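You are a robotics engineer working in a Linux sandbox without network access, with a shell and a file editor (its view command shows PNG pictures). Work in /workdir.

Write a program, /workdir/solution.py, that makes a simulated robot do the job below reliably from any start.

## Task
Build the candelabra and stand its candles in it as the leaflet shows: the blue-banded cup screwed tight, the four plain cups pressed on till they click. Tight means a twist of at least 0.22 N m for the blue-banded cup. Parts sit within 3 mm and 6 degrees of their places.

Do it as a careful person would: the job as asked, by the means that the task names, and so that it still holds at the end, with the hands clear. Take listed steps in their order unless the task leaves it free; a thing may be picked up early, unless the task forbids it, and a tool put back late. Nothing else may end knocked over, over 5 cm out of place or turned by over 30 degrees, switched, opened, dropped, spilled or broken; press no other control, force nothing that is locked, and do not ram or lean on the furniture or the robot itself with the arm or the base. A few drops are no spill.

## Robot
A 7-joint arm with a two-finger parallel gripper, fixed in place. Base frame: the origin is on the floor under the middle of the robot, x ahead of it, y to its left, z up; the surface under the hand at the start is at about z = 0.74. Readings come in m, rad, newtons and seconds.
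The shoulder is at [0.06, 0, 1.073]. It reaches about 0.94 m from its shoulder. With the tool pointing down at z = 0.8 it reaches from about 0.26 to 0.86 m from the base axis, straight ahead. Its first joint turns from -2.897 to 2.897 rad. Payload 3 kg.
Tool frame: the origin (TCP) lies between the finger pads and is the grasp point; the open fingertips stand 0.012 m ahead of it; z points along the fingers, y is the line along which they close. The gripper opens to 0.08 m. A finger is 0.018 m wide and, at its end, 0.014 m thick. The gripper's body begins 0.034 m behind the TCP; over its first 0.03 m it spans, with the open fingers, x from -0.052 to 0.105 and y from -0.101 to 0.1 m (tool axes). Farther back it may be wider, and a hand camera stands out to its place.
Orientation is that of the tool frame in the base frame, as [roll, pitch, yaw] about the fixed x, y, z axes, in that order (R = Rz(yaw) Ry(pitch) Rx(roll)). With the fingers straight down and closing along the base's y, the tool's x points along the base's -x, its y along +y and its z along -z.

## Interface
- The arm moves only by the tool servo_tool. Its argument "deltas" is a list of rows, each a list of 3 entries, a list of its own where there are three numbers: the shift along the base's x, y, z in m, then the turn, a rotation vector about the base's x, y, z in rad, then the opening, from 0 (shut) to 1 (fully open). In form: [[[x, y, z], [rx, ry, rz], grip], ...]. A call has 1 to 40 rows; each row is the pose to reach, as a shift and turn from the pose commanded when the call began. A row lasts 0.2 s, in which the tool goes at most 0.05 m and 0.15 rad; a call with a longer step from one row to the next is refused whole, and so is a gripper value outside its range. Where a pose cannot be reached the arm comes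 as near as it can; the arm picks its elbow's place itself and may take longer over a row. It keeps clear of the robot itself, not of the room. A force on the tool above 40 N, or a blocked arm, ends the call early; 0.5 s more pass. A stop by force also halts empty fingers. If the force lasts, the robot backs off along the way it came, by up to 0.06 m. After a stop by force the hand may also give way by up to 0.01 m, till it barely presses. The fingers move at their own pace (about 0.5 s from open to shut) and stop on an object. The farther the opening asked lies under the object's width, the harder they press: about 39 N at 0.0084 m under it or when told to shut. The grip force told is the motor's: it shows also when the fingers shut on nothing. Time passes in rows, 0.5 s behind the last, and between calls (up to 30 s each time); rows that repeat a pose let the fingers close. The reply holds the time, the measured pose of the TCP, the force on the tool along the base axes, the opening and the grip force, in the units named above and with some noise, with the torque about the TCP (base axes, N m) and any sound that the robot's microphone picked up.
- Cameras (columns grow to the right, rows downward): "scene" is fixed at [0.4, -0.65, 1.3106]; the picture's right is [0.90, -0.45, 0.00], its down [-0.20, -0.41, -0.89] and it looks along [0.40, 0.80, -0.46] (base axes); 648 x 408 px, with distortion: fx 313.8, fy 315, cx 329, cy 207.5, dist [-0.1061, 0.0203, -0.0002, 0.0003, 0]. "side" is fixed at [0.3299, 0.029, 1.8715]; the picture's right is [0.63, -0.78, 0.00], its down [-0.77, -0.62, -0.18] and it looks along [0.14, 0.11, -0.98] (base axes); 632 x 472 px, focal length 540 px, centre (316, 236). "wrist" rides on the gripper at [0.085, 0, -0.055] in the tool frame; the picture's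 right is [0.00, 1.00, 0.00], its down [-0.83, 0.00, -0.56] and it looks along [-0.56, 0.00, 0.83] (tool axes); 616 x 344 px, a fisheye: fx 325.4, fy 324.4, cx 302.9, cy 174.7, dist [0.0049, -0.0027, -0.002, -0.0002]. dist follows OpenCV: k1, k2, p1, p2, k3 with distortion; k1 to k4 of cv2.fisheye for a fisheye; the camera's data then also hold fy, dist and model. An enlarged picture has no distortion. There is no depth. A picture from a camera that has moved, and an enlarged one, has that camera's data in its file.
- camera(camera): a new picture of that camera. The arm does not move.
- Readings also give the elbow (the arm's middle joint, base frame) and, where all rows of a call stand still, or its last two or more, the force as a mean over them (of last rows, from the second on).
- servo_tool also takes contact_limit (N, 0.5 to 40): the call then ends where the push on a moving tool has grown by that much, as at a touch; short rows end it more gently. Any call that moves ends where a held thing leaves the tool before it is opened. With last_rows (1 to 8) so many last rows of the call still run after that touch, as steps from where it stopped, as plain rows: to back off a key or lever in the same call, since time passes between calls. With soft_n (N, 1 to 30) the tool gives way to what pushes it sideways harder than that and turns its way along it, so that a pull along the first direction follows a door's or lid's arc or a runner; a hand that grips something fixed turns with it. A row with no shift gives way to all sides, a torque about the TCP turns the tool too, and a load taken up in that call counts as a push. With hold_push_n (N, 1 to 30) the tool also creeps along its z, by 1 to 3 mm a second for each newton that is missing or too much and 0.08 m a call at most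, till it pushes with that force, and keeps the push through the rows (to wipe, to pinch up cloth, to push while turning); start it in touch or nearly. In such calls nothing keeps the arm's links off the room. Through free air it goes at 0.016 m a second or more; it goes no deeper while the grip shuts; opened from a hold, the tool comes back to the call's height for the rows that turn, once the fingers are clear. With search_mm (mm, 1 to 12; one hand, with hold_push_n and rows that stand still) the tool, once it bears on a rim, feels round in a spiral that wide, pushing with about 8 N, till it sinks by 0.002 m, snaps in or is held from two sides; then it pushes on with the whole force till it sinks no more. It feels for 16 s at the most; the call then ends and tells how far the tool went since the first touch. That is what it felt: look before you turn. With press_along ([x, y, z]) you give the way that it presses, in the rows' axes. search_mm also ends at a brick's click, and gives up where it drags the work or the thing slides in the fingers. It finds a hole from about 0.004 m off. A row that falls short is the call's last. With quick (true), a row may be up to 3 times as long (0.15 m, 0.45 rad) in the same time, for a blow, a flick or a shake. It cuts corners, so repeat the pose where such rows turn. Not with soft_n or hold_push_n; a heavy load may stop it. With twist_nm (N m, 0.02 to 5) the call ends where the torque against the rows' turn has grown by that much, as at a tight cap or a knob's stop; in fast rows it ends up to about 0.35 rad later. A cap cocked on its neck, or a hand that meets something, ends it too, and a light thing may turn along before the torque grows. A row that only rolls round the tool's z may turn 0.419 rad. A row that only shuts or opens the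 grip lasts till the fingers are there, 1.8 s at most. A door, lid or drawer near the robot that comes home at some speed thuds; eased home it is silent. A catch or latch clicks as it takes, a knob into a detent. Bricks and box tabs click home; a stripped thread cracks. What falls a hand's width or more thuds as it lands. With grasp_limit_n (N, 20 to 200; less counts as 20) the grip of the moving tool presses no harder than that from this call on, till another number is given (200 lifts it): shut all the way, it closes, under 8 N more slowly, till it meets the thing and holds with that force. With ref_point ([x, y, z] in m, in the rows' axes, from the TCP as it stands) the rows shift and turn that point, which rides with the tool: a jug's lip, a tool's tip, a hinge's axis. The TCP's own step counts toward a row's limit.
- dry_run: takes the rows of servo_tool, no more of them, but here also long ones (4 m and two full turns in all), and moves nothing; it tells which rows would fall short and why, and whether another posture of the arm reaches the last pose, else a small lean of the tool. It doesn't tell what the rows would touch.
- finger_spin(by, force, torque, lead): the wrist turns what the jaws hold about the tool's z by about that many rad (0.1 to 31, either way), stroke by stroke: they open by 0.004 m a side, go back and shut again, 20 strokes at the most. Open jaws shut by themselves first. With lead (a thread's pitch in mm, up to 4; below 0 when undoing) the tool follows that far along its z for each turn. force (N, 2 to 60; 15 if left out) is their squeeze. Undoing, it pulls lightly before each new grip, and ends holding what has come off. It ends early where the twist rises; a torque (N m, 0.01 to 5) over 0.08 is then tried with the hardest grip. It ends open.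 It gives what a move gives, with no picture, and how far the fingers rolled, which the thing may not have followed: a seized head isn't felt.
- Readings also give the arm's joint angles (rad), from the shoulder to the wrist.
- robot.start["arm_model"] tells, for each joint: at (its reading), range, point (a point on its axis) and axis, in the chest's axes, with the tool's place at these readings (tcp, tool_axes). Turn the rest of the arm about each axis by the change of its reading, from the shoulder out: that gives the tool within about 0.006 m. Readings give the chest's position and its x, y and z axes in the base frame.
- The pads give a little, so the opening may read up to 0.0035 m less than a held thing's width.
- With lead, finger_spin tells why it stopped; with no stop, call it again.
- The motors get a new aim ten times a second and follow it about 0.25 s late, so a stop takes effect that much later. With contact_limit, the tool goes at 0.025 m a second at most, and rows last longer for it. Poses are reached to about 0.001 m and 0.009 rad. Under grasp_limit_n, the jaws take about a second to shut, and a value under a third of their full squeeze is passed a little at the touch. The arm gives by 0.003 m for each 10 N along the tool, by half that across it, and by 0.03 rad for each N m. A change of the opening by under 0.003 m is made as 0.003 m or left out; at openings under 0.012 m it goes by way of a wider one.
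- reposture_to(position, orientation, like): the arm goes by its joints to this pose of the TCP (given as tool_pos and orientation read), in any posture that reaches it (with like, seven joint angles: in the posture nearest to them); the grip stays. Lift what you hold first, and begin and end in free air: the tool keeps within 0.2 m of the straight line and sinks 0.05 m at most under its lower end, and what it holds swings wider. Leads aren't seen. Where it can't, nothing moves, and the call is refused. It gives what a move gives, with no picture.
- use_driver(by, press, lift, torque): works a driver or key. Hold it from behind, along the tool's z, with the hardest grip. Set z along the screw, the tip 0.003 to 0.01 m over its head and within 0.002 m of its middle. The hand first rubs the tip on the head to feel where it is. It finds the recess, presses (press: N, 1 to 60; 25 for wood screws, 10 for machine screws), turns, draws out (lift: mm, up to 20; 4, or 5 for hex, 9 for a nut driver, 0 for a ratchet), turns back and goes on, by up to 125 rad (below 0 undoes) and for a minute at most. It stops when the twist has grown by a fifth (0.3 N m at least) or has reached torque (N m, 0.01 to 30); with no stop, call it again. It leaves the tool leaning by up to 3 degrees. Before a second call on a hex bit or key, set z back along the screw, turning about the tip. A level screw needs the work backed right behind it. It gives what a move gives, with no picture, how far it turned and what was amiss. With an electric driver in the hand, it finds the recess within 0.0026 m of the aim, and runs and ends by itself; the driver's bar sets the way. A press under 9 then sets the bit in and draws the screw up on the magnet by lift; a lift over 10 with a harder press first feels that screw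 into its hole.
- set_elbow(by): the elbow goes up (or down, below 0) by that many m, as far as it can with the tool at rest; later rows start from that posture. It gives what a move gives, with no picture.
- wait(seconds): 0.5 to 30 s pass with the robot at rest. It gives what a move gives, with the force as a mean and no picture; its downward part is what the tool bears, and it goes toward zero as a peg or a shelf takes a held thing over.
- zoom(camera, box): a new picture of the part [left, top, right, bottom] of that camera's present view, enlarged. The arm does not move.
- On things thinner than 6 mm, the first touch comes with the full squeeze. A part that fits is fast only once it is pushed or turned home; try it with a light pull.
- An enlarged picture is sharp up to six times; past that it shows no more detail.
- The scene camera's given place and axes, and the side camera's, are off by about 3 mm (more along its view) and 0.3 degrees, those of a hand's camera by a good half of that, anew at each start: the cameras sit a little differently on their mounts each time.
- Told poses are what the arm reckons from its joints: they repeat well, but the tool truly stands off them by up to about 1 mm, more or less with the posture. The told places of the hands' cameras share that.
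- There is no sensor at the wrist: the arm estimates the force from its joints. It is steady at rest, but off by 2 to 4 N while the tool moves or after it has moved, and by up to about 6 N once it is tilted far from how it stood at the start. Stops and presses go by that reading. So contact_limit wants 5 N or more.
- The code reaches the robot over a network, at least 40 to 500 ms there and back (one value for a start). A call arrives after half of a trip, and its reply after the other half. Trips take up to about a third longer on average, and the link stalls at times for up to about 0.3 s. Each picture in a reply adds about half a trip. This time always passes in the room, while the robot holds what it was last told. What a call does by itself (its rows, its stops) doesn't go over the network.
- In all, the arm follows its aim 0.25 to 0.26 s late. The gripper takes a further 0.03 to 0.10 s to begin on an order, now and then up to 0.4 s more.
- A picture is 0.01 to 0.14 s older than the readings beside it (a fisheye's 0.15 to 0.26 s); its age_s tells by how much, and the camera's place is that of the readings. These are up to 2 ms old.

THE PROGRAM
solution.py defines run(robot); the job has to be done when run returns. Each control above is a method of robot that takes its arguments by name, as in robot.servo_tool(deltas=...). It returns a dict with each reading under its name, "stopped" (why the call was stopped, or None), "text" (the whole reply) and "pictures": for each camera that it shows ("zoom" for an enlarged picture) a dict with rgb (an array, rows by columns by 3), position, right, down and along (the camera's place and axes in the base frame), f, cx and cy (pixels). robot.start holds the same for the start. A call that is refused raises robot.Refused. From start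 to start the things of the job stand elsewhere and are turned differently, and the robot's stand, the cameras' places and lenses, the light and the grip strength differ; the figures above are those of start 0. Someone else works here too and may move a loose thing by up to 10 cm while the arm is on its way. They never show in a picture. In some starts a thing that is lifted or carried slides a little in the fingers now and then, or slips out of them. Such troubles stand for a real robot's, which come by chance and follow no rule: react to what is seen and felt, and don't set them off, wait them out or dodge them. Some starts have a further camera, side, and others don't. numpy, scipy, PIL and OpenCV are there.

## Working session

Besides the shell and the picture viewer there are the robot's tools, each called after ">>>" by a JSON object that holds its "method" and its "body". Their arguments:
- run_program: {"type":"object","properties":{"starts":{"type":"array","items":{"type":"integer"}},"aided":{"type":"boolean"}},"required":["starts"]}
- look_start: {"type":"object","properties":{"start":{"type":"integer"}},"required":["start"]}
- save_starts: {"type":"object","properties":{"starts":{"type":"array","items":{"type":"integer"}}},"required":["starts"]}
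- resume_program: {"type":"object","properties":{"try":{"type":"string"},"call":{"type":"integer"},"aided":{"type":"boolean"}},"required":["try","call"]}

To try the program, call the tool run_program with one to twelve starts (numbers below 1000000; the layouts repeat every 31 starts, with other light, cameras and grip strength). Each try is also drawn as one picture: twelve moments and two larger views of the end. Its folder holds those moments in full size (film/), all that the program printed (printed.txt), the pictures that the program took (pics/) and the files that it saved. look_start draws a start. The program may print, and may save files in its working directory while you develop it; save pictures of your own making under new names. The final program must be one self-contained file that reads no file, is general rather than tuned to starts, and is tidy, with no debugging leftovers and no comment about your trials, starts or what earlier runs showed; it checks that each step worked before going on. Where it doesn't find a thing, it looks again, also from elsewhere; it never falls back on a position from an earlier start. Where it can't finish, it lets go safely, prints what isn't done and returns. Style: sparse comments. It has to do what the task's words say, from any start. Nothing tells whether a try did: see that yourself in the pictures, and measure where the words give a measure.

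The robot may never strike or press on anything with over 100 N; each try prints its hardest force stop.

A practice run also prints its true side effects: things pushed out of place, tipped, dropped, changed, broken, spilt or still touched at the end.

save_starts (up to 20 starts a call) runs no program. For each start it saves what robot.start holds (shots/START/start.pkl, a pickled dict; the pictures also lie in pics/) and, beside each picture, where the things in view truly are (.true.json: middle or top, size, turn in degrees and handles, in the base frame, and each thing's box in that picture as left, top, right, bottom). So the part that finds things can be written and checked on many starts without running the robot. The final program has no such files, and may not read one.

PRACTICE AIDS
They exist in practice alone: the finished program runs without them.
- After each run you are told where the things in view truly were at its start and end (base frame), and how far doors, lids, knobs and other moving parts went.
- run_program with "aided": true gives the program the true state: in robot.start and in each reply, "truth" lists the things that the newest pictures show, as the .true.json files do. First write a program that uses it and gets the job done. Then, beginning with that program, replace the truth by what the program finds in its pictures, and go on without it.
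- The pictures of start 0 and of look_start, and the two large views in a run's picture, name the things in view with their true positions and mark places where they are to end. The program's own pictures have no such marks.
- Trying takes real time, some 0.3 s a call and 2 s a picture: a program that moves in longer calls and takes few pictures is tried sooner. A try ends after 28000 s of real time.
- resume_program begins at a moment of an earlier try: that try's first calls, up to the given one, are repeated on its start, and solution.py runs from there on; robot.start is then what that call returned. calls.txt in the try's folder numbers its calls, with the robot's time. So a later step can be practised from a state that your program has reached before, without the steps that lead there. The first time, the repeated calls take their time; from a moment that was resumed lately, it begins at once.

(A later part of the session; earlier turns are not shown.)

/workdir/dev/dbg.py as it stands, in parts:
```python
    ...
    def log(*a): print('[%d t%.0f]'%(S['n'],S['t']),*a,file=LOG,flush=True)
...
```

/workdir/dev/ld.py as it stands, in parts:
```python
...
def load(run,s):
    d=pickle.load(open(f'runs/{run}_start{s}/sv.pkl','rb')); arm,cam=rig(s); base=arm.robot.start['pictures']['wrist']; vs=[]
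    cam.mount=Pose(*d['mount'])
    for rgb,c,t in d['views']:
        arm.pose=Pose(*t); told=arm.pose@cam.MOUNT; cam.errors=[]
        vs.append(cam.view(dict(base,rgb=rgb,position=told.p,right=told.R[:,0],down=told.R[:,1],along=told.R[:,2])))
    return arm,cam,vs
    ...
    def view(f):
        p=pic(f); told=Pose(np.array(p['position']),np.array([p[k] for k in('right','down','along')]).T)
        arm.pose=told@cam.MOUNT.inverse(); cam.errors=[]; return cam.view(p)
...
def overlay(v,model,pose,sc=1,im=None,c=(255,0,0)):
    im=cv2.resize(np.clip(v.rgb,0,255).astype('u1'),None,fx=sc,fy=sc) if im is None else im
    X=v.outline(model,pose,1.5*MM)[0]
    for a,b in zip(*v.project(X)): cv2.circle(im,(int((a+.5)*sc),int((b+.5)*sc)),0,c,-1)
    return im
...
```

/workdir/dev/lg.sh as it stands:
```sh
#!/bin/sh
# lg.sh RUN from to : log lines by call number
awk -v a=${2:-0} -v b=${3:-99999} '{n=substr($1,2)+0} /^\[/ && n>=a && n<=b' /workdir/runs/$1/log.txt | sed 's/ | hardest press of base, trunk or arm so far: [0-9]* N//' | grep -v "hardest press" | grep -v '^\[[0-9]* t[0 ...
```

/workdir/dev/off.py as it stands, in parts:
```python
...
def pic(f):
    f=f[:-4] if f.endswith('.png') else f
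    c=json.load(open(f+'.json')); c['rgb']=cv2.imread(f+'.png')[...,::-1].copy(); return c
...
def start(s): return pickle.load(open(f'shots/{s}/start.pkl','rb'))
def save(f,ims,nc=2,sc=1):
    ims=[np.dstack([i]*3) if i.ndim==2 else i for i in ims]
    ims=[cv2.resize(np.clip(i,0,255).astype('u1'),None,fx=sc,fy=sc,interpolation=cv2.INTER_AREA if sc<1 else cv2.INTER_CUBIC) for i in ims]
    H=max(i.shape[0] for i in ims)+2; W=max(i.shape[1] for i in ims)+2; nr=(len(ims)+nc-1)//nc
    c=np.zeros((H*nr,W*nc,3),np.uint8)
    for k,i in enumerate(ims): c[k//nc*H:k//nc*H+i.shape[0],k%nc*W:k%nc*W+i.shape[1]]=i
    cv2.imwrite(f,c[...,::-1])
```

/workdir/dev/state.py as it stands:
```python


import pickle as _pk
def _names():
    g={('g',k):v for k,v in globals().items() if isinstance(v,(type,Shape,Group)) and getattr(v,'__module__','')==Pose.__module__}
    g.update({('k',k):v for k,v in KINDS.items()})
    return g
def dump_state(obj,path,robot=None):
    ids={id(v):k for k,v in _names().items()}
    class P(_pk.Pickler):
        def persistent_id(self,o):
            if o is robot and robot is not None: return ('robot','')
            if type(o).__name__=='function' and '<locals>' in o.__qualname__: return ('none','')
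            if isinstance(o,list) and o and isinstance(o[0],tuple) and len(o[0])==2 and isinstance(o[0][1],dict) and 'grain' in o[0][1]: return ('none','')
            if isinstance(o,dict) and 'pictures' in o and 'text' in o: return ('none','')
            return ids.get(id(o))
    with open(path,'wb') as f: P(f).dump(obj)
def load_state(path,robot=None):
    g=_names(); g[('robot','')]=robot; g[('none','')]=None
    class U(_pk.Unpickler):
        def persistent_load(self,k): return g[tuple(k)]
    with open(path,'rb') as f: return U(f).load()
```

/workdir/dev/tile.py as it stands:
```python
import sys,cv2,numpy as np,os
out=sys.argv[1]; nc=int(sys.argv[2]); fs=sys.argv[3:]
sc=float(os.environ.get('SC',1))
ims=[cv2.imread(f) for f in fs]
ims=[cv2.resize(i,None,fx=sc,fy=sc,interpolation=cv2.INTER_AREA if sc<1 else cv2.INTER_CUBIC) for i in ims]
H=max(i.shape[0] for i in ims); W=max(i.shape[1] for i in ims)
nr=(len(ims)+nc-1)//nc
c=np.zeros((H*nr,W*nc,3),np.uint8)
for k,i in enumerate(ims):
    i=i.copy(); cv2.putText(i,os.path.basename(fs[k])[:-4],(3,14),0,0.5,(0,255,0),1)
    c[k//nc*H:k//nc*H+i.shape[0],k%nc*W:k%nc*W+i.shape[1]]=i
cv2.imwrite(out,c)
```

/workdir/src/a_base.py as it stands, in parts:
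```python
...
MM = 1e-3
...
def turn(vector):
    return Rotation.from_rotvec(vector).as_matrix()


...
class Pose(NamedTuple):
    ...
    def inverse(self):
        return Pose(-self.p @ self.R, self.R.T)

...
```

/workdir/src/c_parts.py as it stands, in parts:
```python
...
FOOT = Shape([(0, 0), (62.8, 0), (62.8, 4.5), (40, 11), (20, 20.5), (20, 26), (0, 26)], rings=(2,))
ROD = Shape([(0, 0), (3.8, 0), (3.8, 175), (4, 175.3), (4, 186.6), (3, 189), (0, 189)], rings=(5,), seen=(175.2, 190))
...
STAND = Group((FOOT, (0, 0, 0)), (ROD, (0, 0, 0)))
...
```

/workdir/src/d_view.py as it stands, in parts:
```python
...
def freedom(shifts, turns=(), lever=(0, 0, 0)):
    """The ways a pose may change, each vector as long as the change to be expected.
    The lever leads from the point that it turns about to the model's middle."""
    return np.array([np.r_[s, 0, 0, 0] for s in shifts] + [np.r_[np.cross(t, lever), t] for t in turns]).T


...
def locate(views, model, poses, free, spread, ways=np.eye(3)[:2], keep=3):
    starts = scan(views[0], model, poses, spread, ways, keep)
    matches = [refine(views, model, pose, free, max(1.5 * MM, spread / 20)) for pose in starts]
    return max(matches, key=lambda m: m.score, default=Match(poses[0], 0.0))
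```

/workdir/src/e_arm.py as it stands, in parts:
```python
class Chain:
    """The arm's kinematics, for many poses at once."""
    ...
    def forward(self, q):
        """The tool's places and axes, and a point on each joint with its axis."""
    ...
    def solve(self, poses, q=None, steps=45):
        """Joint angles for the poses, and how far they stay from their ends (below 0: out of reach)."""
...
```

View /tmp/a.png

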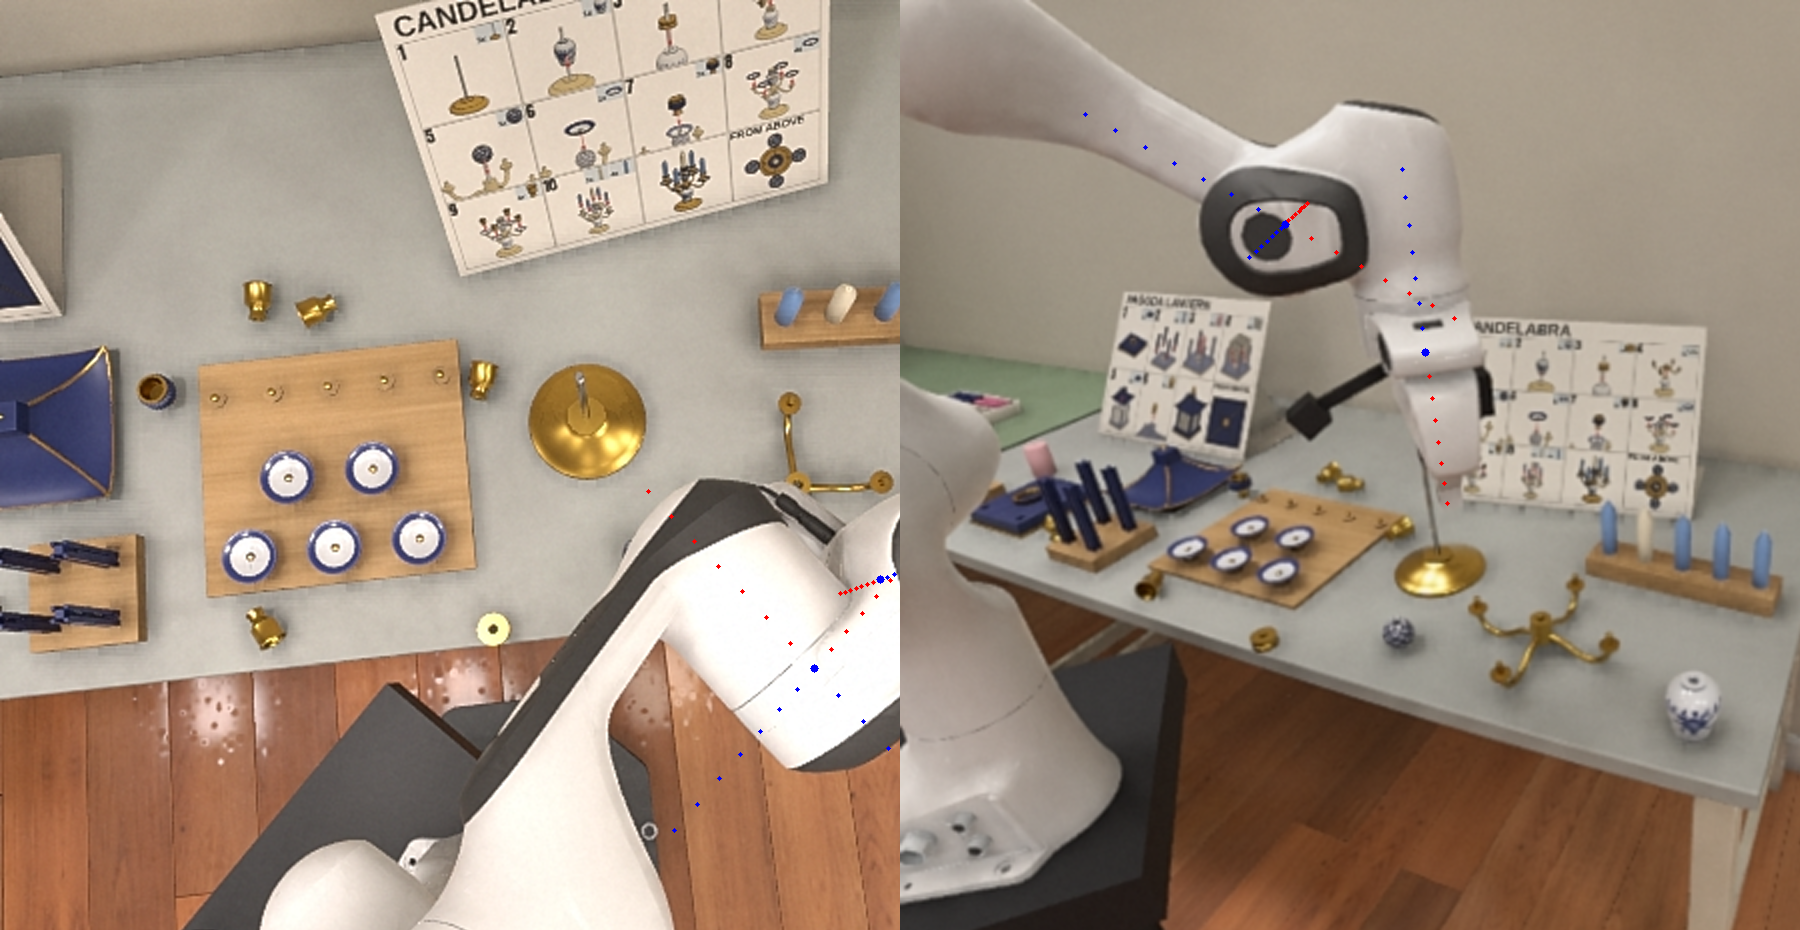

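```bash
cd /workdir && cat > dev/x3.py <<'EOF'
import sys,pickle,re,glob
for f in sorted(glob.glob('/workdir/src/*.py')): exec(open(f).read())
np.set_printoptions(precision=1,suppress=True,linewidth=200)
for run in sys.argv[1:]:
    s=int(run.split('start')[1])%31
    ch=Chain(pickle.load(open(f'/workdir/shots/{s}/start.pkl','rb')))
    rows=[]
    for l in open(f'runs/{run}/log.txt'):
        m=re.search(r'^\[(\d+).*(GRASP|RELEASE).*? f(-?\d+) t(-?\d+).* q \[(.*)\]',l)
        if m: rows.append((int(m[1]),m[2][0],int(m[4]),np.array(m[5].split(),float)))
    q=np.array([r[3] for r in rows]); p,R,pts,ax=ch.forward(q)
    q2,sl=ch.solve(list(map(Pose,p,R))); _,_,pts2,ax2=ch.forward(q2)
    d=np.linalg.norm(pts[:,5]+.1*ax[:,5]-pts2[:,5]-.1*ax2[:,5],axis=1)*1e3
    print(run,'hub dev mm pct50/75/90/max',np.percentile(d,[50,75,90,100]))
    for r,a,b,dd in zip(rows,q,q2,d):
        if dd>45: print('  ',r[:3],a,b,'%.0f'%dd)
EOF
python dev/x3.py 029_start0 029_start1 029_start2 029_start3; ls runs/029_start1/pics | sed -n '1,400p' | grep -n zoom | sed -n '28,40p'
```

```text
029_start0 hub dev mm pct50/75/90/max [ 9.  23.  40.9 79.6]
   (306, 'G', 0) [ 0.7  0.4 -0.5  2.5  0.7  0.4 -3.4] [ 0.1  0.3  0.   2.5  0.2  0.3 -3. ] 48
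   (383, 'G', 0) [ 0.4  0.6 -0.4  2.2  0.5  0.4 -2.7] [-0.1  0.5 -0.   2.2 -0.1  0.3 -2.3] 54
   (408, 'G', 0) [ 0.7  0.5  0.4  2.4 -0.5  0.3  0.2] [ 1.2  0.4  0.   2.4  0.1  0.3 -0.3] 61
   (425, 'G', 0) [ 0.8  0.4  0.4  2.6 -0.7  0.2  1.8] [1.4 0.3 0.  2.6 0.1 0.1 1.2] 80
   (687, 'G', -22) [-0.9 -0.5  2.4  2.5  0.7  0.7 -0.4] [1.4 0.3 0.  2.5 0.1 0.6 0. ] 54
   (692, 'R', -21) [-1.6 -1.4  2.2  1.1  0.6  1.1 -1.6] [ 1.   1.1 -0.   1.1 -0.5  1.1 -1.2] 58
029_start1 hub dev mm pct50/75/90/max [ 14.3  32.2  61.7 157.8]
   (398, 'G', 0) [ 0.8  0.5  0.4  2.4 -0.5  0.4 -0.3] [ 1.3  0.4  0.   2.4  0.   0.3 -0.7] 50
   (415, 'G', 0) [ 0.6  0.5  0.3  2.4 -0.5  0.3 -1.2] [ 1.   0.5  0.   2.4  0.   0.3 -1.6] 48
   (432, 'G', 0) [ 0.8  0.4  0.3  2.6 -0.6  0.2 -1.8] [ 1.2  0.4  0.   2.6  0.   0.1 -2.3] 61
   (450, 'G', 0) [-1.3 -0.4  2.5  2.6  1.   0.3  1. ] [1.  0.3 0.  2.7 0.2 0.1 1.6] 79
   (513, 'G', 30) [ 0.   0.8  0.1  2.1  0.5 -0.3 -0.4] [ 0.1  0.8 -0.1  2.1 -0.  -0.3  0.1] 68
   (558, 'G', 30) [ 0.9  1.  -0.7  2.   0.7  0.1  0.5] [ 0.4  0.8 -0.4  2.  -1.   0.2  1.8] 158
   (570, 'G', 0) [ 0.7  0.9 -0.7  1.8  0.8  0.8  0.6] [0.  0.7 0.  1.9 0.  0.6 1.1] 62
   (600, 'R', 0) [ 1.   1.2 -1.1  1.8  1.3  1.   1.1] [ 0.2  0.7 -0.1  1.9  0.1  0.5  1.7] 80
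029_start2 hub dev mm pct50/75/90/max [ 26.9  41.8  62.4 199.2]
   (470, 'R', -39) [ 1.1  0.8 -0.7  2.1 -0.5  0.5 -1.1] [ 0.4  0.6 -0.   2.  -1.1  0.8 -0.8] 45
   (519, 'G', 0) [ 0.7  0.6  0.5  2.2 -0.7  0.5 -1.1] [ 1.3  0.5 -0.   2.2 -0.1  0.4 -1.5] 55
   (536, 'G', 0) [ 0.7  0.7  0.5  2.  -0.6  0.5 -0.3] [ 1.2  0.6  0.   2.   0.1  0.4 -0.7] 59
   (553, 'G', 0) [ 0.6  0.5  0.5  2.3 -0.7  0.4  0.4] [ 1.2  0.4 -0.   2.3 -0.1  0.3 -0. ] 57
   (570, 'G', 30) [ 0.   0.7  0.9  2.5  0.6 -0.  -2. ] [ 0.9  0.4  0.1  2.4  1.5  0.5 -2.6] 76
   (575, 'R', -57) [-1.7 -1.3  2.3  2.3  0.4 -0.4 -2. ] [ 0.5  0.7 -0.1  2.2 -2.1  0.7 -0.3] 199
   (582, 'G', 0) [-0.4  0.8  0.7  2.  -0.8  0.6 -2. ] [ 0.3  0.6  0.   2.1  0.1  0.4 -2.6] 79
   (608, 'R', 4) [-0.5  1.   0.8  1.8 -0.9  0.9 -2.8] [ 0.2  0.7  0.1  1.9 -0.1  0.7 -3.3] 63
   (661, 'G', 30) [-0.6  0.9  0.7  2.  -0.1  0.3 -1.4] [ 0.1  0.7  0.1  1.9  1.   0.5 -2.1] 91
   (673, 'G', 0) [-0.3  0.8  0.5  1.9 -0.6  0.6 -1.3] [ 0.2  0.7  0.   1.9  0.   0.5 -1.7] 55
   (694, 'G', 0) [-1.  -0.6  2.5  2.5  1.   0.4 -1. ] [ 1.3  0.4 -0.   2.6 -0.1  0.2 -0.2] 105
   (706, 'G', 30) [-0.5  0.8  0.6  2.   0.2  0.3 -1.6] [ 0.   0.7  0.1  1.9  0.9  0.5 -2.1] 63
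029_start3 hub dev mm pct50/75/90/max [11.6 21.2 34.3 55.5]
   (871, 'G', 0) [ 0.9  0.5  0.3  2.4 -0.4  0.3 -0.2] [ 1.3  0.5  0.   2.4  0.1  0.3 -0.6] 47
   (942, 'G', 0) [ 0.9  0.6  0.5  2.2 -0.7  0.5 -0.2] [ 1.5  0.5 -0.   2.2 -0.1  0.4 -0.6] 55
   (959, 'G', 0) [ 0.9  0.8  0.5  1.9 -0.6  0.6 -0.8] [ 1.4  0.7  0.   1.9  0.   0.5 -1.2] 55
   (1350, 'G', 0) [ 0.6  0.6 -0.4  2.2  0.5  0.4  0.1] [ 0.1  0.5 -0.   2.2 -0.1  0.3  0.5] 54
   (1687, 'R', -58) [ 1.2  0.8 -0.8  2.2 -2.3  0.4  0.3] [ 0.4  0.5 -0.1  2.3 -2.3  0.8 -0.1] 55
76:126_zoom.png
77:130_zoom.json
78:130_zoom.png
79:133_zoom.json
80:133_zoom.png
81:138_zoom.json
82:138_zoom.png
83:142_zoom.json
84:142_zoom.png
85:146_zoom.json
86:146_zoom.png
87:149_zoom.json
88:149_zoom.png
```

```bash
cd /workdir
python dev/tile.py /tmp/a.png 4 runs/029_start1/pics/{149,151,244,246}_zoom.png runs/029_start3/pics/{176,178,286,288}_zoom.png
```

```text
[ WARN:0@0.016] global loadsave.cpp:275 findDecoder imread_('runs/029_start1/pics/151_zoom.png'): can't open/read file: check file path/integrity
[ WARN:0@0.016] global loadsave.cpp:275 findDecoder imread_('runs/029_start1/pics/244_zoom.png'): can't open/read file: check file path/integrity
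[ WARN:0@0.016] global loadsave.cpp:275 findDecoder imread_('runs/029_start1/pics/246_zoom.png'): can't open/read file: check file path/integrity
[ WARN:0@0.025] global loadsave.cpp:275 findDecoder imread_('runs/029_start3/pics/178_zoom.png'): can't open/read file: check file path/integrity
[ WARN:0@0.025] global loadsave.cpp:275 findDecoder imread_('runs/029_start3/pics/286_zoom.png'): can't open/read file: check file path/integrity
Traceback (most recent call last):
  File "/workdir/dev/tile.py", line 5, in <module>
    ims=[cv2.resize(i,None,fx=sc,fy=sc,interpolation=cv2.INTER_AREA if sc<1 else cv2.INTER_CUBIC) for i in ims]
         ~~~~~~~~~~^^^^^^^^^^^^^^^^^^^^^^^^^^^^^^^^^^^^^^^^^^^^^^^^^^^^^^^^^^^^^^^^^^^^^^^^^^^^^^
cv2.error: OpenCV(4.12.0) /io/opencv/modules/imgproc/src/resize.cpp:4208: error: (-215:Assertion failed) !ssize.empty() in function 'resize'
```

View /tmp/a.png

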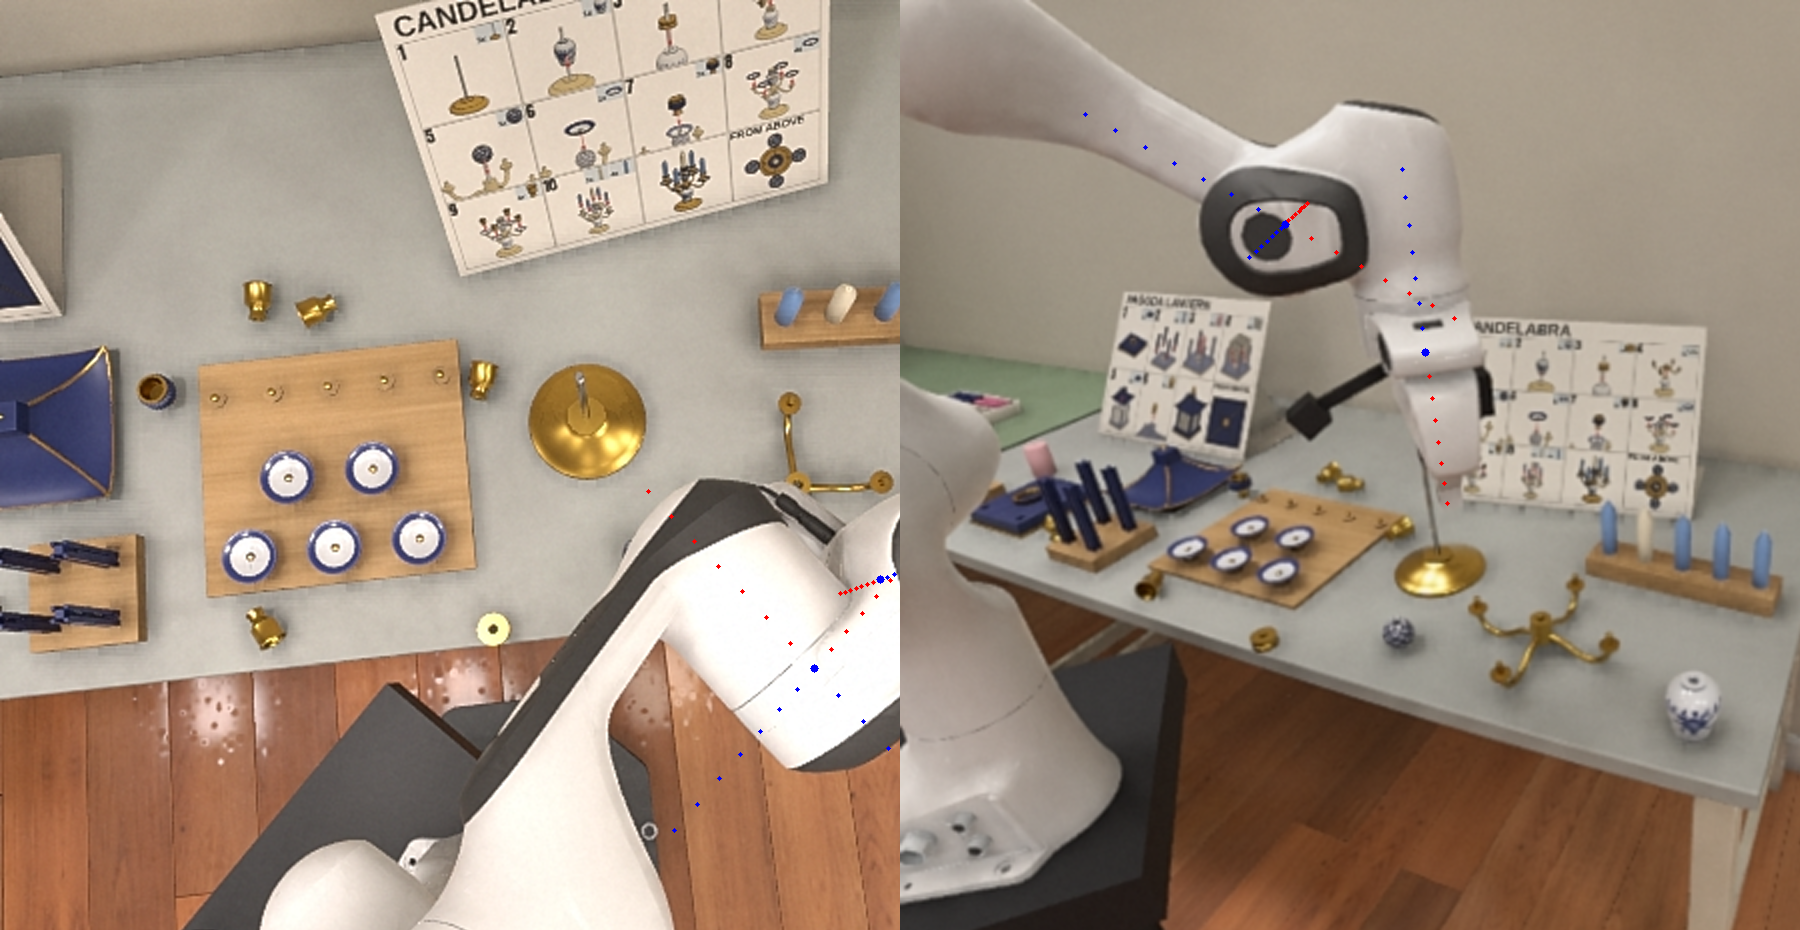

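```bash
cd /workdir && for s in 0 1 2 3; do ls runs/029_start$s/pics | grep png | awk -F_ '{n=$1+0} (n>140&&n<182)||(n>236&&n<250)||(n>278&&n<292){printf "%s ",$0}' | sed 's/.png//g; s/_zoom/z/g; s/_wrist/w/g'; echo; done; sed -n 145,153p runs/029_start1/calls.txt; cat dev/off.py | head -30
```

```text
141z 145z 148z 152z 155z 159z 162z 165z 169z 172z 175z 179z 242z 243z 279w 283w 286w 289w 
142z 146z 149z 153z 156z 160z 163z 166z 169z 173z 176z 178z 181z 237w 240w 243w 246w 249w 279z 281z 283z 285z 
142z 146z 149z 153z 156z 160z 163z 167z 170z 173z 177z 180z 239w 242w 245w 248w 280w 284z 287z 291z 
142z 145z 149z 152z 156z 159z 163z 166z 169z 173z 176z 179z 237w 240w 243w 247w 279w 282w 285w 288z 
145 242.9 s reposture_to
146 244.0 s wait
147 244.2 s zoom
148 248.8 s servo_tool
149 249.0 s zoom
150 252.7 s servo_tool
151 252.8 s zoom
152 254.2 s wait
153 255.4 s servo_tool
import json,cv2,numpy as np,glob,pickle,os
def pic(f):
    f=f[:-4] if f.endswith('.png') else f
    c=json.load(open(f+'.json')); c['rgb']=cv2.imread(f+'.png')[...,::-1].copy(); return c
def survey(s): return [pic(f) for f in sorted(glob.glob(f'runs/009_start{s}/pics/*_wrist.png'))[-8:]]
def truth(s):
    out={}
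    for f in glob.glob(f'shots/{s}/pics/*.true.json'):
        for t in json.load(open(f))['things']: out[(t['name'],tuple(t['centre']))]=t
    return list(out.values())
def start(s): return pickle.load(open(f'shots/{s}/start.pkl','rb'))
def save(f,ims,nc=2,sc=1):
    ims=[np.dstack([i]*3) if i.ndim==2 else i for i in ims]
    ims=[cv2.resize(np.clip(i,0,255).astype('u1'),None,fx=sc,fy=sc,interpolation=cv2.INTER_AREA if sc<1 else cv2.INTER_CUBIC) for i in ims]
    H=max(i.shape[0] for i in ims)+2; W=max(i.shape[1] for i in ims)+2; nr=(len(ims)+nc-1)//nc
    c=np.zeros((H*nr,W*nc,3),np.uint8)
    for k,i in enumerate(ims): c[k//nc*H:k//nc*H+i.shape[0],k%nc*W:k%nc*W+i.shape[1]]=i
    cv2.imwrite(f,c[...,::-1])
```

```bash
cd /workdir && cat >> dev/ld.py <<'EOF'
def shots(run):
    calls=[int(l.split()[0]) for l in open(f'runs/{run}/calls.txt') if l.split()[-1] in('zoom','camera')]
    fs=sorted([f for f in glob.glob(f'runs/{run}/pics/*.png') if not os.path.basename(f).startswith('000')],key=lambda f:int(os.path.basename(f).split('_')[0]))
    assert len(calls)==len(fs),(len(calls),len(fs)); return dict(zip(calls,fs))
exec(open('dev/state.py').read())
def job_of(run,call=None):
    fs=sorted(glob.glob(f'runs/{run}/state_*.pkl')); f=[x for x in fs if call is None or int(x[-8:-4])<=call] or fs
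    return load_state(f[-1] if call else f[0])
def view_of(job,f,width=None):
    p=pic(f); cam=job.camera; told=Pose(np.array(p['position']),np.array([p[k] for k in('right','down','along')]).T)
    e=np.median(cam.errors,axis=0); job.arm.pose=Pose(told.p+e[:3],turn(e[3:])@told.R)@cam.MOUNT.inverse()
    if width: job.arm.width=width
    return cam.view(p)
EOF
cat > dev/x4.py <<'EOF'
exec(open('dev/ld.py').read())
ims=[]
for run,prs,xy in (('029_start1',[(149,151),(244,246)],(454,297)),('029_start3',[(176,178),(286,288)],(450,397)),('029_start0',[(167,169)],(506,229)),('029_start2',[(161,163)],(537,437))):
    job=job_of(run); sh=shots(run); print(run,job.room.table,job.foot.pose.p,job.camera.mount.p*1e3)
    for pr in prs:
        vs=[view_of(job,sh[c],.08) for c in pr]; p0=Pose(np.r_[np.array(xy)*MM,.74])
        for name,model in (('stand',STAND),('foot',FOOT),('rod',ROD)):
            m=locate(vs,model,[p0],freedom(np.eye(3)*5*MM),6*MM); print('  ',name,'%.2f'%m.score,(m.pose.p-p0.p)*1e3)
        ims+=[overlay(v,STAND,p0,600/v.rgb.shape[1]) for v in vs]
save('/tmp/a.png',ims[:6],3)
EOF
python dev/x4.py
```

```text
029_start1 0.742030181637578 [0.46 0.3  0.74] [ 84.39  -0.89 -52.16]
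   stand 0.47 [1.03 1.03 2.45]
   foot 0.60 [0.99 1.03 2.47]
   rod 0.81 [0.71 0.31 0.54]
   stand 0.58 [1.71 0.04 2.21]
   foot 0.69 [1.71 0.07 2.2 ]
   rod 0.74 [1.18 0.02 0.23]
029_start3 0.7427827250251969 [0.45 0.4  0.74] [ 82.42   0.32 -51.34]
   stand 0.51 [-0.06  0.51  2.41]
   foot 0.65 [-0.14  0.51  2.43]
   rod 0.78 [0.06 0.11 0.24]
   stand 0.54 [-0.42 -0.02  2.87]
   foot 0.66 [-0.39 -0.03  2.9 ]
   rod 0.81 [ 0.27 -0.11  0.58]
029_start0 0.7402128249261865 [0.51 0.23 0.74] [ 84.51  -1.19 -55.  ]
   stand 0.72 [-0.83 -0.36  0.19]
   foot 0.81 [-0.83 -0.35  0.26]
   rod 0.79 [-0.62 -0.41 -0.59]
029_start2 0.740556039626495 [0.54 0.44 0.74] [ 82.24   0.04 -55.56]
   stand 0.76 [0.24 0.46 0.58]
   foot 0.85 [0.25 0.46 0.59]
   rod 0.82 [ 0.01  0.39 -0.35]
```

View /tmp/a.png

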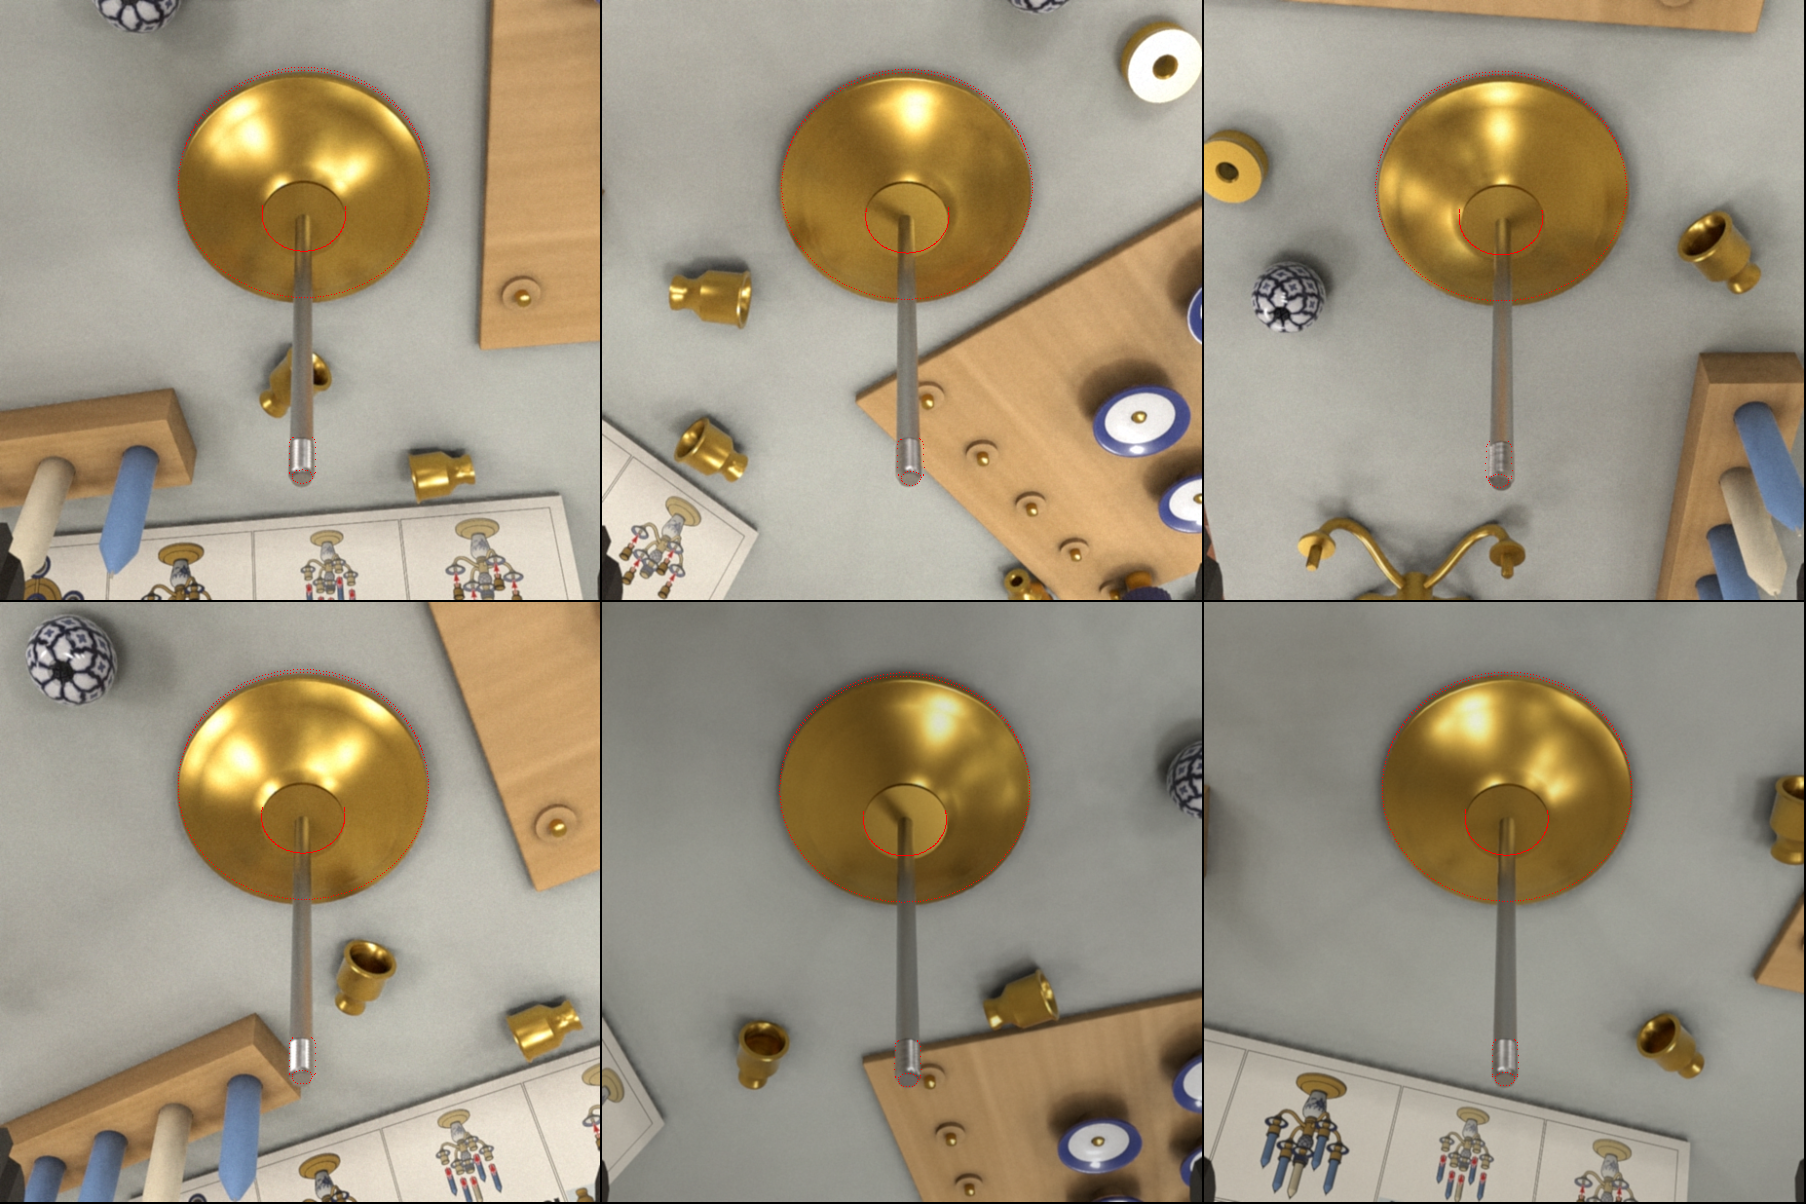

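```bash
cd /workdir && W=170 dev/lg.sh 029_start3 1440 1560; echo; W=170 dev/lg.sh 029_start2 160 275; echo;  W=190 dev/lg.sh 029_start0 0 9999 | grep -E "finger_spin|snap|find_again|follow_foot|out of reach|REFUSED|lowered False|candle"
```

```text
[1440 t2858] lowered True -1.1 (450.4 309.1 138.0) lean 0.4@-47 F [-0.4  2.7  0.4]
[1441 t2860]   <servo_tool>  F [-2.7  0.5 11.6] z165.5 w30.0 
[1442 t2863]   <servo_tool>  F [-3.5 -0.1 13.9] z165.4 w30.0 
[1443 t2865]   <servo_tool> heard: snap F [-5.   0.3 15.7] z164.4 w30.0 
[1444 t2868]   <servo_tool>  F [0.2 3.6 1.5] z164.4 w30.0 
[1444 t2868] RELEASE (450.9 309.1 164.4) f125 t-0 part (450.8 309.5 136.2) lean 0.3@-103 w30.0 q [ 0.5  0.1  0.2  2.4 -0.   0.6 -1.5]
[1448 t2874] sight plain cup 0.90 (450.9 309.0 137.6) lean 0.5@-58 [-0.1  0.7 -1.4]
[1448 t2874] == done fit plain cup on arm 3 real 1373 cpu 352
[1450 t2881] sight plain cup 0.93 (136.4 686.1 21.5) lean 87.4@16 [-1.6 -2.1  0.1]
[1453 t2889] GRASP plain cup (159.4 692.0 26.3) f-149 t-0 w29.3 43N q [ 1.1  0.9  0.4  1.5 -0.4  0.8 -2. ]
[1455 t2895]   <servo_tool> stopped in row 6: the held thing left the tool; the commanded pose is now the measured one F [ 0.7 -0.3 -0.3] z273.4 w0.0 
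[1455 t2895] PRINT plain cup on arm 4: the part slipped out of the fingers
[1455 t2895] RECOVER (1,)
[1456 t2896] RELEASE (159.5 692.4 273.4) f-149 t-0 part (138.9 680.1 269.3) lean 87.4@31 w0.0 q [ 1.1  0.6  0.5  1.5 -0.3  1.2 -2.1]
[1462 t2906] find_again False False
[1465 t2913] follow_foot 0.35387102 [0. 0. 0.]
[1538 t3020] SURVEY table 0.7428 {'plain cup': 1, 'blue candle': 4, 'cream candle': 1} cpu 367
[1540 t3028] sight plain cup 0.93 (203.2 725.9 21.6) lean 87.4@-43 [ 0.6 -1.1  0.7]
[1545 t3039] PRINT plain cup on arm 4: the fingers missed the plain cup
[1545 t3039] RECOVER (2,)
[1550 t3048] follow_foot 0.36036393 [0. 0. 0.]

[163 t273] == done get_ready real 220 cpu 82
[165 t279] sight plain cup 0.93 (407.2 480.7 13.6) lean 87.1@-96 [-0.1  1.  -0.7]
[168 t287] GRASP plain cup (404.9 456.6 17.3) f84 t0 w29.6 28N q [ 1.   0.6 -0.1  2.1  0.1  0.4 -0.6]
[169 t289]   <servo_tool> stopped in row 8: the held thing left the tool; the commanded pose is now the measured one F [-0.1  0.3  1.3] z72.1 w0.0 
[169 t289] PRINT the part slipped out of the fingers
[169 t289] RECOVER (1,)
[170 t290] RELEASE (405.3 457.2 72.0) f84 t0 part (408.0 481.0 67.8) lean 87.2@-96 w0.0 q [ 1.   0.5 -0.1  2.1  0.1  0.5 -0.6]
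[176 t300] find_again False False
[179 t306] follow_foot 0.8580143 [0. 0. 0.]
[252 t409] SURVEY table 0.7406 {'pan': 5, 'stem': 1, 'branch': 1, 'ball': 1, 'plain cup': 4, 'blue-banded cup': 1, 'collar': 1, 'blue candle': 4, 'cream candle': 1} cpu 1
[254 t418] sight plain cup 0.96 (397.6 417.2 13.5) lean 87.9@79 [-2.3  1.2 -0.5]
[257 t426] GRASP plain cup (402.1 441.2 17.5) f79 t-0 w29.6 27N q [ 1.1  0.6 -0.2  2.1  0.2  0.4 -0.6]
[260 t434] review 1.00 d [ 0.4  0.  -0.2] turn [-0.   0.1  0. ] w29.6
[262 t439] RELEASE (792.8 137.0 18.1) f20 t1 part (769.9 128.9 14.1) lean 87.4@20 w29.6 q [ 0.5  1.1 -0.4  1.2  0.5  0.9 -0.4]
[264 t442] == done make_room real 307 cpu 112
[266 t448] sight stem 0.94 (716.8 -8.2 0.6) lean 0.2@-171 [-0.5  0.5 -0.6]
[269 t455] GRASP stem (717.6 -6.9 48.6) f45 t-39 w51.1 28N q [ 0.4  1.2 -0.5  1.1  0.   1.5 -0.7]
[271 t466]   <servo_tool> out of reach, approached as far as the arm can: row 32 (row 32: the arm is stretched; short by 0.011 m and 0.017 rad) F [-5.8 -4.9  0.5] z208.8 
[271 t466] PRINT stem in the middle: a pose was out of reach
[271 t466] RECOVER (1,)
[275 t479] RELEASE (708.3 66.5 48.3) f80 t-39 part (708.0 64.3 -0.0) lean 0.4@100 w49.6 q [ 0.7  1.  -0.5  1.5 -0.2  1.1 -1. ]

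[165 t277] SURVEY table 0.7384 {'foot': 1, 'pan': 5, 'stem': 1, 'blue-banded cup': 1, 'branch': 1, 'ball': 1, 'plain cup': 4, 'collar': 1, 'blue candle': 4, 'cream candle': 1} cpu 80
[222 t420] follow_foot 0.58294064 [0. 0. 0.]
[301 t533] SURVEY table 0.7402 {'pan': 5, 'blue-banded cup': 1, 'ball': 1, 'branch': 1, 'plain cup': 4, 'blue candle': 4, 'cream candle': 1} cpu 113
[315 t569] find_again True (514.9 53.4 15.2) lean 0.0@0
[391 t778]   <finger_spin> fingers rolled: 10.001 | strokes: 5 F [ 1.9  1.  -0.5] z209.7 w54.6 [ 0.5  0.   0.   2.4 -0.   0.7 -1.2]
[393 t822]   <finger_spin> fingers rolled: 10.001 | strokes: 5 F [-1.  -1.  -1.6] z207.9 w54.2 [ 0.3  0.   0.2  2.4 -0.   0.7 -0.6]
[395 t855]   <finger_spin> fingers rolled: 5.568 | strokes: 4 | stopped: the twist at the wrist rose to the torque asked for F [ 0.1 -1.3 -1.4] z205.9 w52.4 [ 0.3  0.   0.2  2.4 -0.   0.7  0
[397 t872]   <finger_spin> fingers rolled: 0.192 | strokes: 2 | stopped: the twist at the wrist rose to the torque asked for F [ 1.7  0.8 -1.4] z206.4 w54.6 [ 0.3  0.   0.2  2.4  0.   0.7 -1
[485 t1072] find_again False False
[488 t1078] follow_foot 0.5133964 [0. 0. 0.]
[573 t1205] SURVEY table 0.7402 {'plain cup': 4, 'blue candle': 4, 'cream candle': 1} cpu 189
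[600 t1275]   <servo_tool> heard: snap F [-1.8 -3.4 17.7] z162.4 w30.1 
[632 t1352]   <servo_tool> heard: snap F [-5.4 -2.9 16.3] z163.5 w30.1 
[677 t1472]   <servo_tool> heard: snap F [-3.5 -0.9 16.3] z163.5 w30.1 
[723 t1590]   <servo_tool> heard: snap F [-7.5 -3.5 20.1] z163.2 w30.1 
[730 t1605] sight blue candle 0.97 (792.5 53.4 6.7) lean 0.3@-43 [ 1.1 -0.2 -0.2]
[733 t1612] GRASP blue candle (793.0 52.9 87.0) f135 t0 w19.8 39N q [ 0.3  0.9 -0.3  1.4  0.3  0.9 -2.4]
[745 t1635] sight blue candle 0.94 (532.1 312.2 152.8) lean 0.1@107 [ 0.1  0.3 -1.7]
[745 t1635] == done fit blue candle on arm 1 real 878 cpu 244
[747 t1641] sight blue candle 0.95 (721.7 132.5 6.3) lean 0.1@-49 [ 1.2  0.2 -0.4]
[750 t1649] GRASP blue candle (721.7 132.8 85.6) f135 t-0 w20.1 38N q [ 0.5  0.7 -0.3  1.7  0.3  0.8 -2.3]
[756 t1662] lowered False 15.6 (421.8 255.0 170.1) lean 0.3@-129 F [ 2.2  0.3 -0.8]
[768 t1681] sight blue candle 0.96 (422.0 254.7 152.8) lean 0.2@142 [ 0.2  0.4 -1.7]
[768 t1681] == done fit blue candle on arm 2 real 906 cpu 251
[770 t1688] sight blue candle 0.98 (827.8 13.9 6.5) lean 0.2@-50 [ 1.1 -0.1 -0.1]
[773 t1696] GRASP blue candle (828.4 13.7 86.6) f135 t-0 w20.1 39N q [ 0.2  1.1 -0.4  1.1  0.4  1.  -2.5]
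[785 t1718] sight blue candle 0.96 (479.5 144.3 152.6) lean 0.3@127 [ 0.1 -0.1 -1.9]
[785 t1718] == done fit blue candle on arm 3 real 928 cpu 255
[787 t1724] sight blue candle 0.94 (862.9 -25.7 6.4) lean 0.1@-63 [ 0.8 -0.6 -0.1]
[790 t1731] GRASP blue candle (862.0 -25.9 86.8) f135 t-12 w19.8 39N q [ 0.3  1.1 -0.5  1.1  0.4  0.9 -2.5]
[802 t1754] sight blue candle 0.91 (589.8 202.1 153.0) lean 0.2@-9 [ 0.2  0.4 -1.5]
[802 t1754] == done fit blue candle on arm 4 real 949 cpu 259
[804 t1759] sight cream candle 0.89 (757.1 92.7 6.8) lean 0.3@-39 [ 1.1 -0.2 -0.4]
[807 t1766] GRASP cream candle (757.4 92.6 87.0) f135 t-0 w19.8 39N q [ 0.6  0.9 -0.5  1.5  0.5  0.9 -2.5]
[819 t1788] sight cream candle 0.91 (506.2 228.4 195.0) lean 0.0@90 [ 0.2  0.3 -1.4]
[819 t1788] == done fit cream candle in the middle real 972 cpu 263
```

```bash
cd /workdir && W=200 dev/lg.sh 029_start0 750 768; W=200 dev/lg.sh 029_start3 1540 1546; sed -n '1539,1546p' runs/029_start3/calls.txt; cat dev/fake.py | head -70
```

```text
[750 t1649] GRASP blue candle (721.7 132.8 85.6) f135 t-0 w20.1 38N q [ 0.5  0.7 -0.3  1.7  0.3  0.8 -2.3]
[753 t1656] review 0.91 d [-1.5  0.2 -0.5] turn [-0.1 -1.  -0. ] w20.1
[754 t1656] seat 0.91 (421.8 254.2 154.5) lean 0.0@0 [ 0.2 -0.4  0. ]
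[755 t1659] lower from (422.5 253.8 180.4) lean 0.5@-173
[756 t1662]   <servo_tool> stopped in row 11: touch F [ 2.2  0.3 -0.8] z249.6 w20.1 
[756 t1662] lowered False 15.6 (421.8 255.0 170.1) lean 0.3@-129 F [ 2.2  0.3 -0.8]
[759 t1666] review 0.89 d [-0.2 -0.   0.3] turn [-0.  -0.2 -0. ] w20.1
[760 t1666] seat 0.91 (421.8 254.3 154.5) lean 0.0@0 [0.  0.1 0. ]
[761 t1669] lower from (421.7 253.9 180.2) lean 0.0@5
[764 t1675] lowered True -1.1 (421.2 254.8 153.4) lean 0.0@-24 F [-2.4  0.4  0.6]
[764 t1675] RELEASE (421.6 254.7 233.2) f140 t-1 part (421.2 254.8 153.4) lean 0.0@-24 w20.1 q [ 0.8 -0.2 -0.2  2.5 -0.1  0.8 -1.8]
[768 t1681] sight blue candle 0.96 (422.0 254.7 152.8) lean 0.2@142 [ 0.2  0.4 -1.7]
[768 t1681] == done fit blue candle on arm 2 real 906 cpu 251
[1540 t3028] sight plain cup 0.93 (203.2 725.9 21.6) lean 87.4@-43 [ 0.6 -1.1  0.7]
[1545 t3039] PRINT plain cup on arm 4: the fingers missed the plain cup
[1545 t3039] RECOVER (2,)
1539 3027.6 s servo_tool
1540 3027.9 s zoom
1541 3030.5 s servo_tool
1542 3034.1 s servo_tool
1543 3035.7 s servo_tool
1544 3037.3 s servo_tool
1545 3039.3 s servo_tool
1546 3040.6 s wait
exec(open('dev/ld.py').read()); exec(open('dev/state.py').read())
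class Fake:
    Refused=KeyError
    def __init__(s,st):
        s.start=st; s.ch=Chain(st); s.q=np.array(st['joint angles']); s.w=.08; s.t=0; s.calls=0
        s.pose=Pose(np.array(st['tool_pos']),Rotation.from_euler('xyz',st['orientation']).as_matrix()); s.shut=False
    def reply(s,text=''):
        s.calls+=1
        return {'tool_pos':s.pose.p,'orientation':Rotation.from_matrix(s.pose.R).as_euler('xyz'),'width':s.w,'joint angles':s.q,'stopped':None,'text':text}
    def servo_tool(s,deltas,**o):
        p0=s.pose; last=p0; text='click' if 'hold_push_n' in o else ''
        for d,r,g in deltas:
            p=Pose(p0.p+d,turn(r)@p0.R)
            assert np.linalg.norm(p.p-last.p)<.05 and np.linalg.norm(turn_between(last.R,p.R))<.15
            last=p; s.t+=.2
        for d,r,g in deltas[::-4][::-1]:
            p=Pose(p0.p+d,turn(r)@p0.R); q,sl=s.ch.solve([p],s.q,14); s.q=q[0]
            if np.linalg.norm(s.ch.forward(q)[0][0]-p.p)>.004: print('   !! unreachable',p.p,s.q)
        s.pose=last; s.w=g*.08 or (s.w if s.shut else girth(s.kind,s.last["g"].hold)); s.shut=not g; return s.reply(text)
    def wait(s,seconds): return s.reply()
    def finger_spin(s,**k): return s.reply('rose to the torque')
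for S in map(int,sys.argv[1:]):
    t0=time.time(); rb=Fake(start(S)); job=Job(rb); room=load_state(f'dev/cache/room_{S}.pkl'); room.arm,room.camera=job.arm,job.camera
    job.room=job.hand.room=room; hand=job.hand
    job.foot=[p for p in room.loose if p.kind.name=='foot'][0]; room.loose.remove(job.foot); room.built=[job.foot]
    job.arm.rise_to(1.15)
    hand.sight=lambda part,*a:part.pose; hand.review=lambda:None; job.camera.close=lambda *a:None
    locate=lambda v,m,poses,*a:Match(poses[0],1)
    def desc(p): return '(%d,%d,%d) f%d t%d'%(*(p.p*1e3-[0,0,740]),heading(-p.R[:,0])/DEG,np.arcsin(-p.R[2,0])/DEG)
    g0=hand.grasp; r0=hand.release; b0=hand.best_grip; p0=job.placing; last={}
    def bg(*a): last['g']=b0(*a); return last['g']
    def grasp(part,*a):
        rb.span=None; rb.kind=part.kind; rb.last=last; g0(part,*a); print('%-7s lean%3d'%(part.kind.name[:7],part.pose.lean/DEG),desc(job.arm.pose),'c%.0f'%last['g'].cost,end=' -> ')
    def release(*a): print(desc(job.arm.pose),'[%.0fs]'%(time.time()-t0)); return r0(*a)
    hand.grasp=grasp; hand.release=release; hand.best_grip=bg
    c0=Relief.crowding; t1=hand.travel; cs=[]
    def crowding(self,*a): cs.append(c0(self,*a)); return cs[-1]
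    def travel(goal):
        cs.clear(); t1(goal)
        if min(cs): print('{crowd %d}'%min(cs),end=' ')
    Relief.crowding=crowding; hand.travel=travel
    print('== start',S)
    try:
        job.make_room(0)
        for slot in LEAFLET: job.fit(slot,0)
    except Trouble as e: print('TROUBLE',e)
    Relief.crowding=c0
    print('sim %.0f calls %d'%(rb.t,rb.calls))
    if os.environ.get('DBG'):
        ims=[]
        for p in room.loose:
            if p.kind.name.endswith('cup'):
                G=grips(p,ANY_TILT); rel=room.relief(p); R=rel.risks([g.pose for g in G],[g.opening for g in G]); print(p.kind.name,p.pose.p,p.pose.axis); print(R.reshape(-1,3).round().T)
                for i in np.argsort(R)[:4]:
                    g=G[i]; im=col(np.maximum(rel.top,0)).copy(); H=g.pose.point(hand_points(round(g.opening/MM))); c=rel.cells(H); bad=H[:,2]<rel.maps[0][c]
                    im[rel.cells(p.surface)]=(200,200,200); low=H[:,2]<.775; im[c[0][low],c[1][low]]=(255,255,255); im[c[0][bad],c[1][bad]]=(255,0,0)
                    r,k=rel.cells(p.centre); ims.append(cv2.resize(im[r-65:r+65,k-65:k+65][::-1],None,fx=3,fy=3,interpolation=0))
        if ims: save('pics/plan.png',ims,4)
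```

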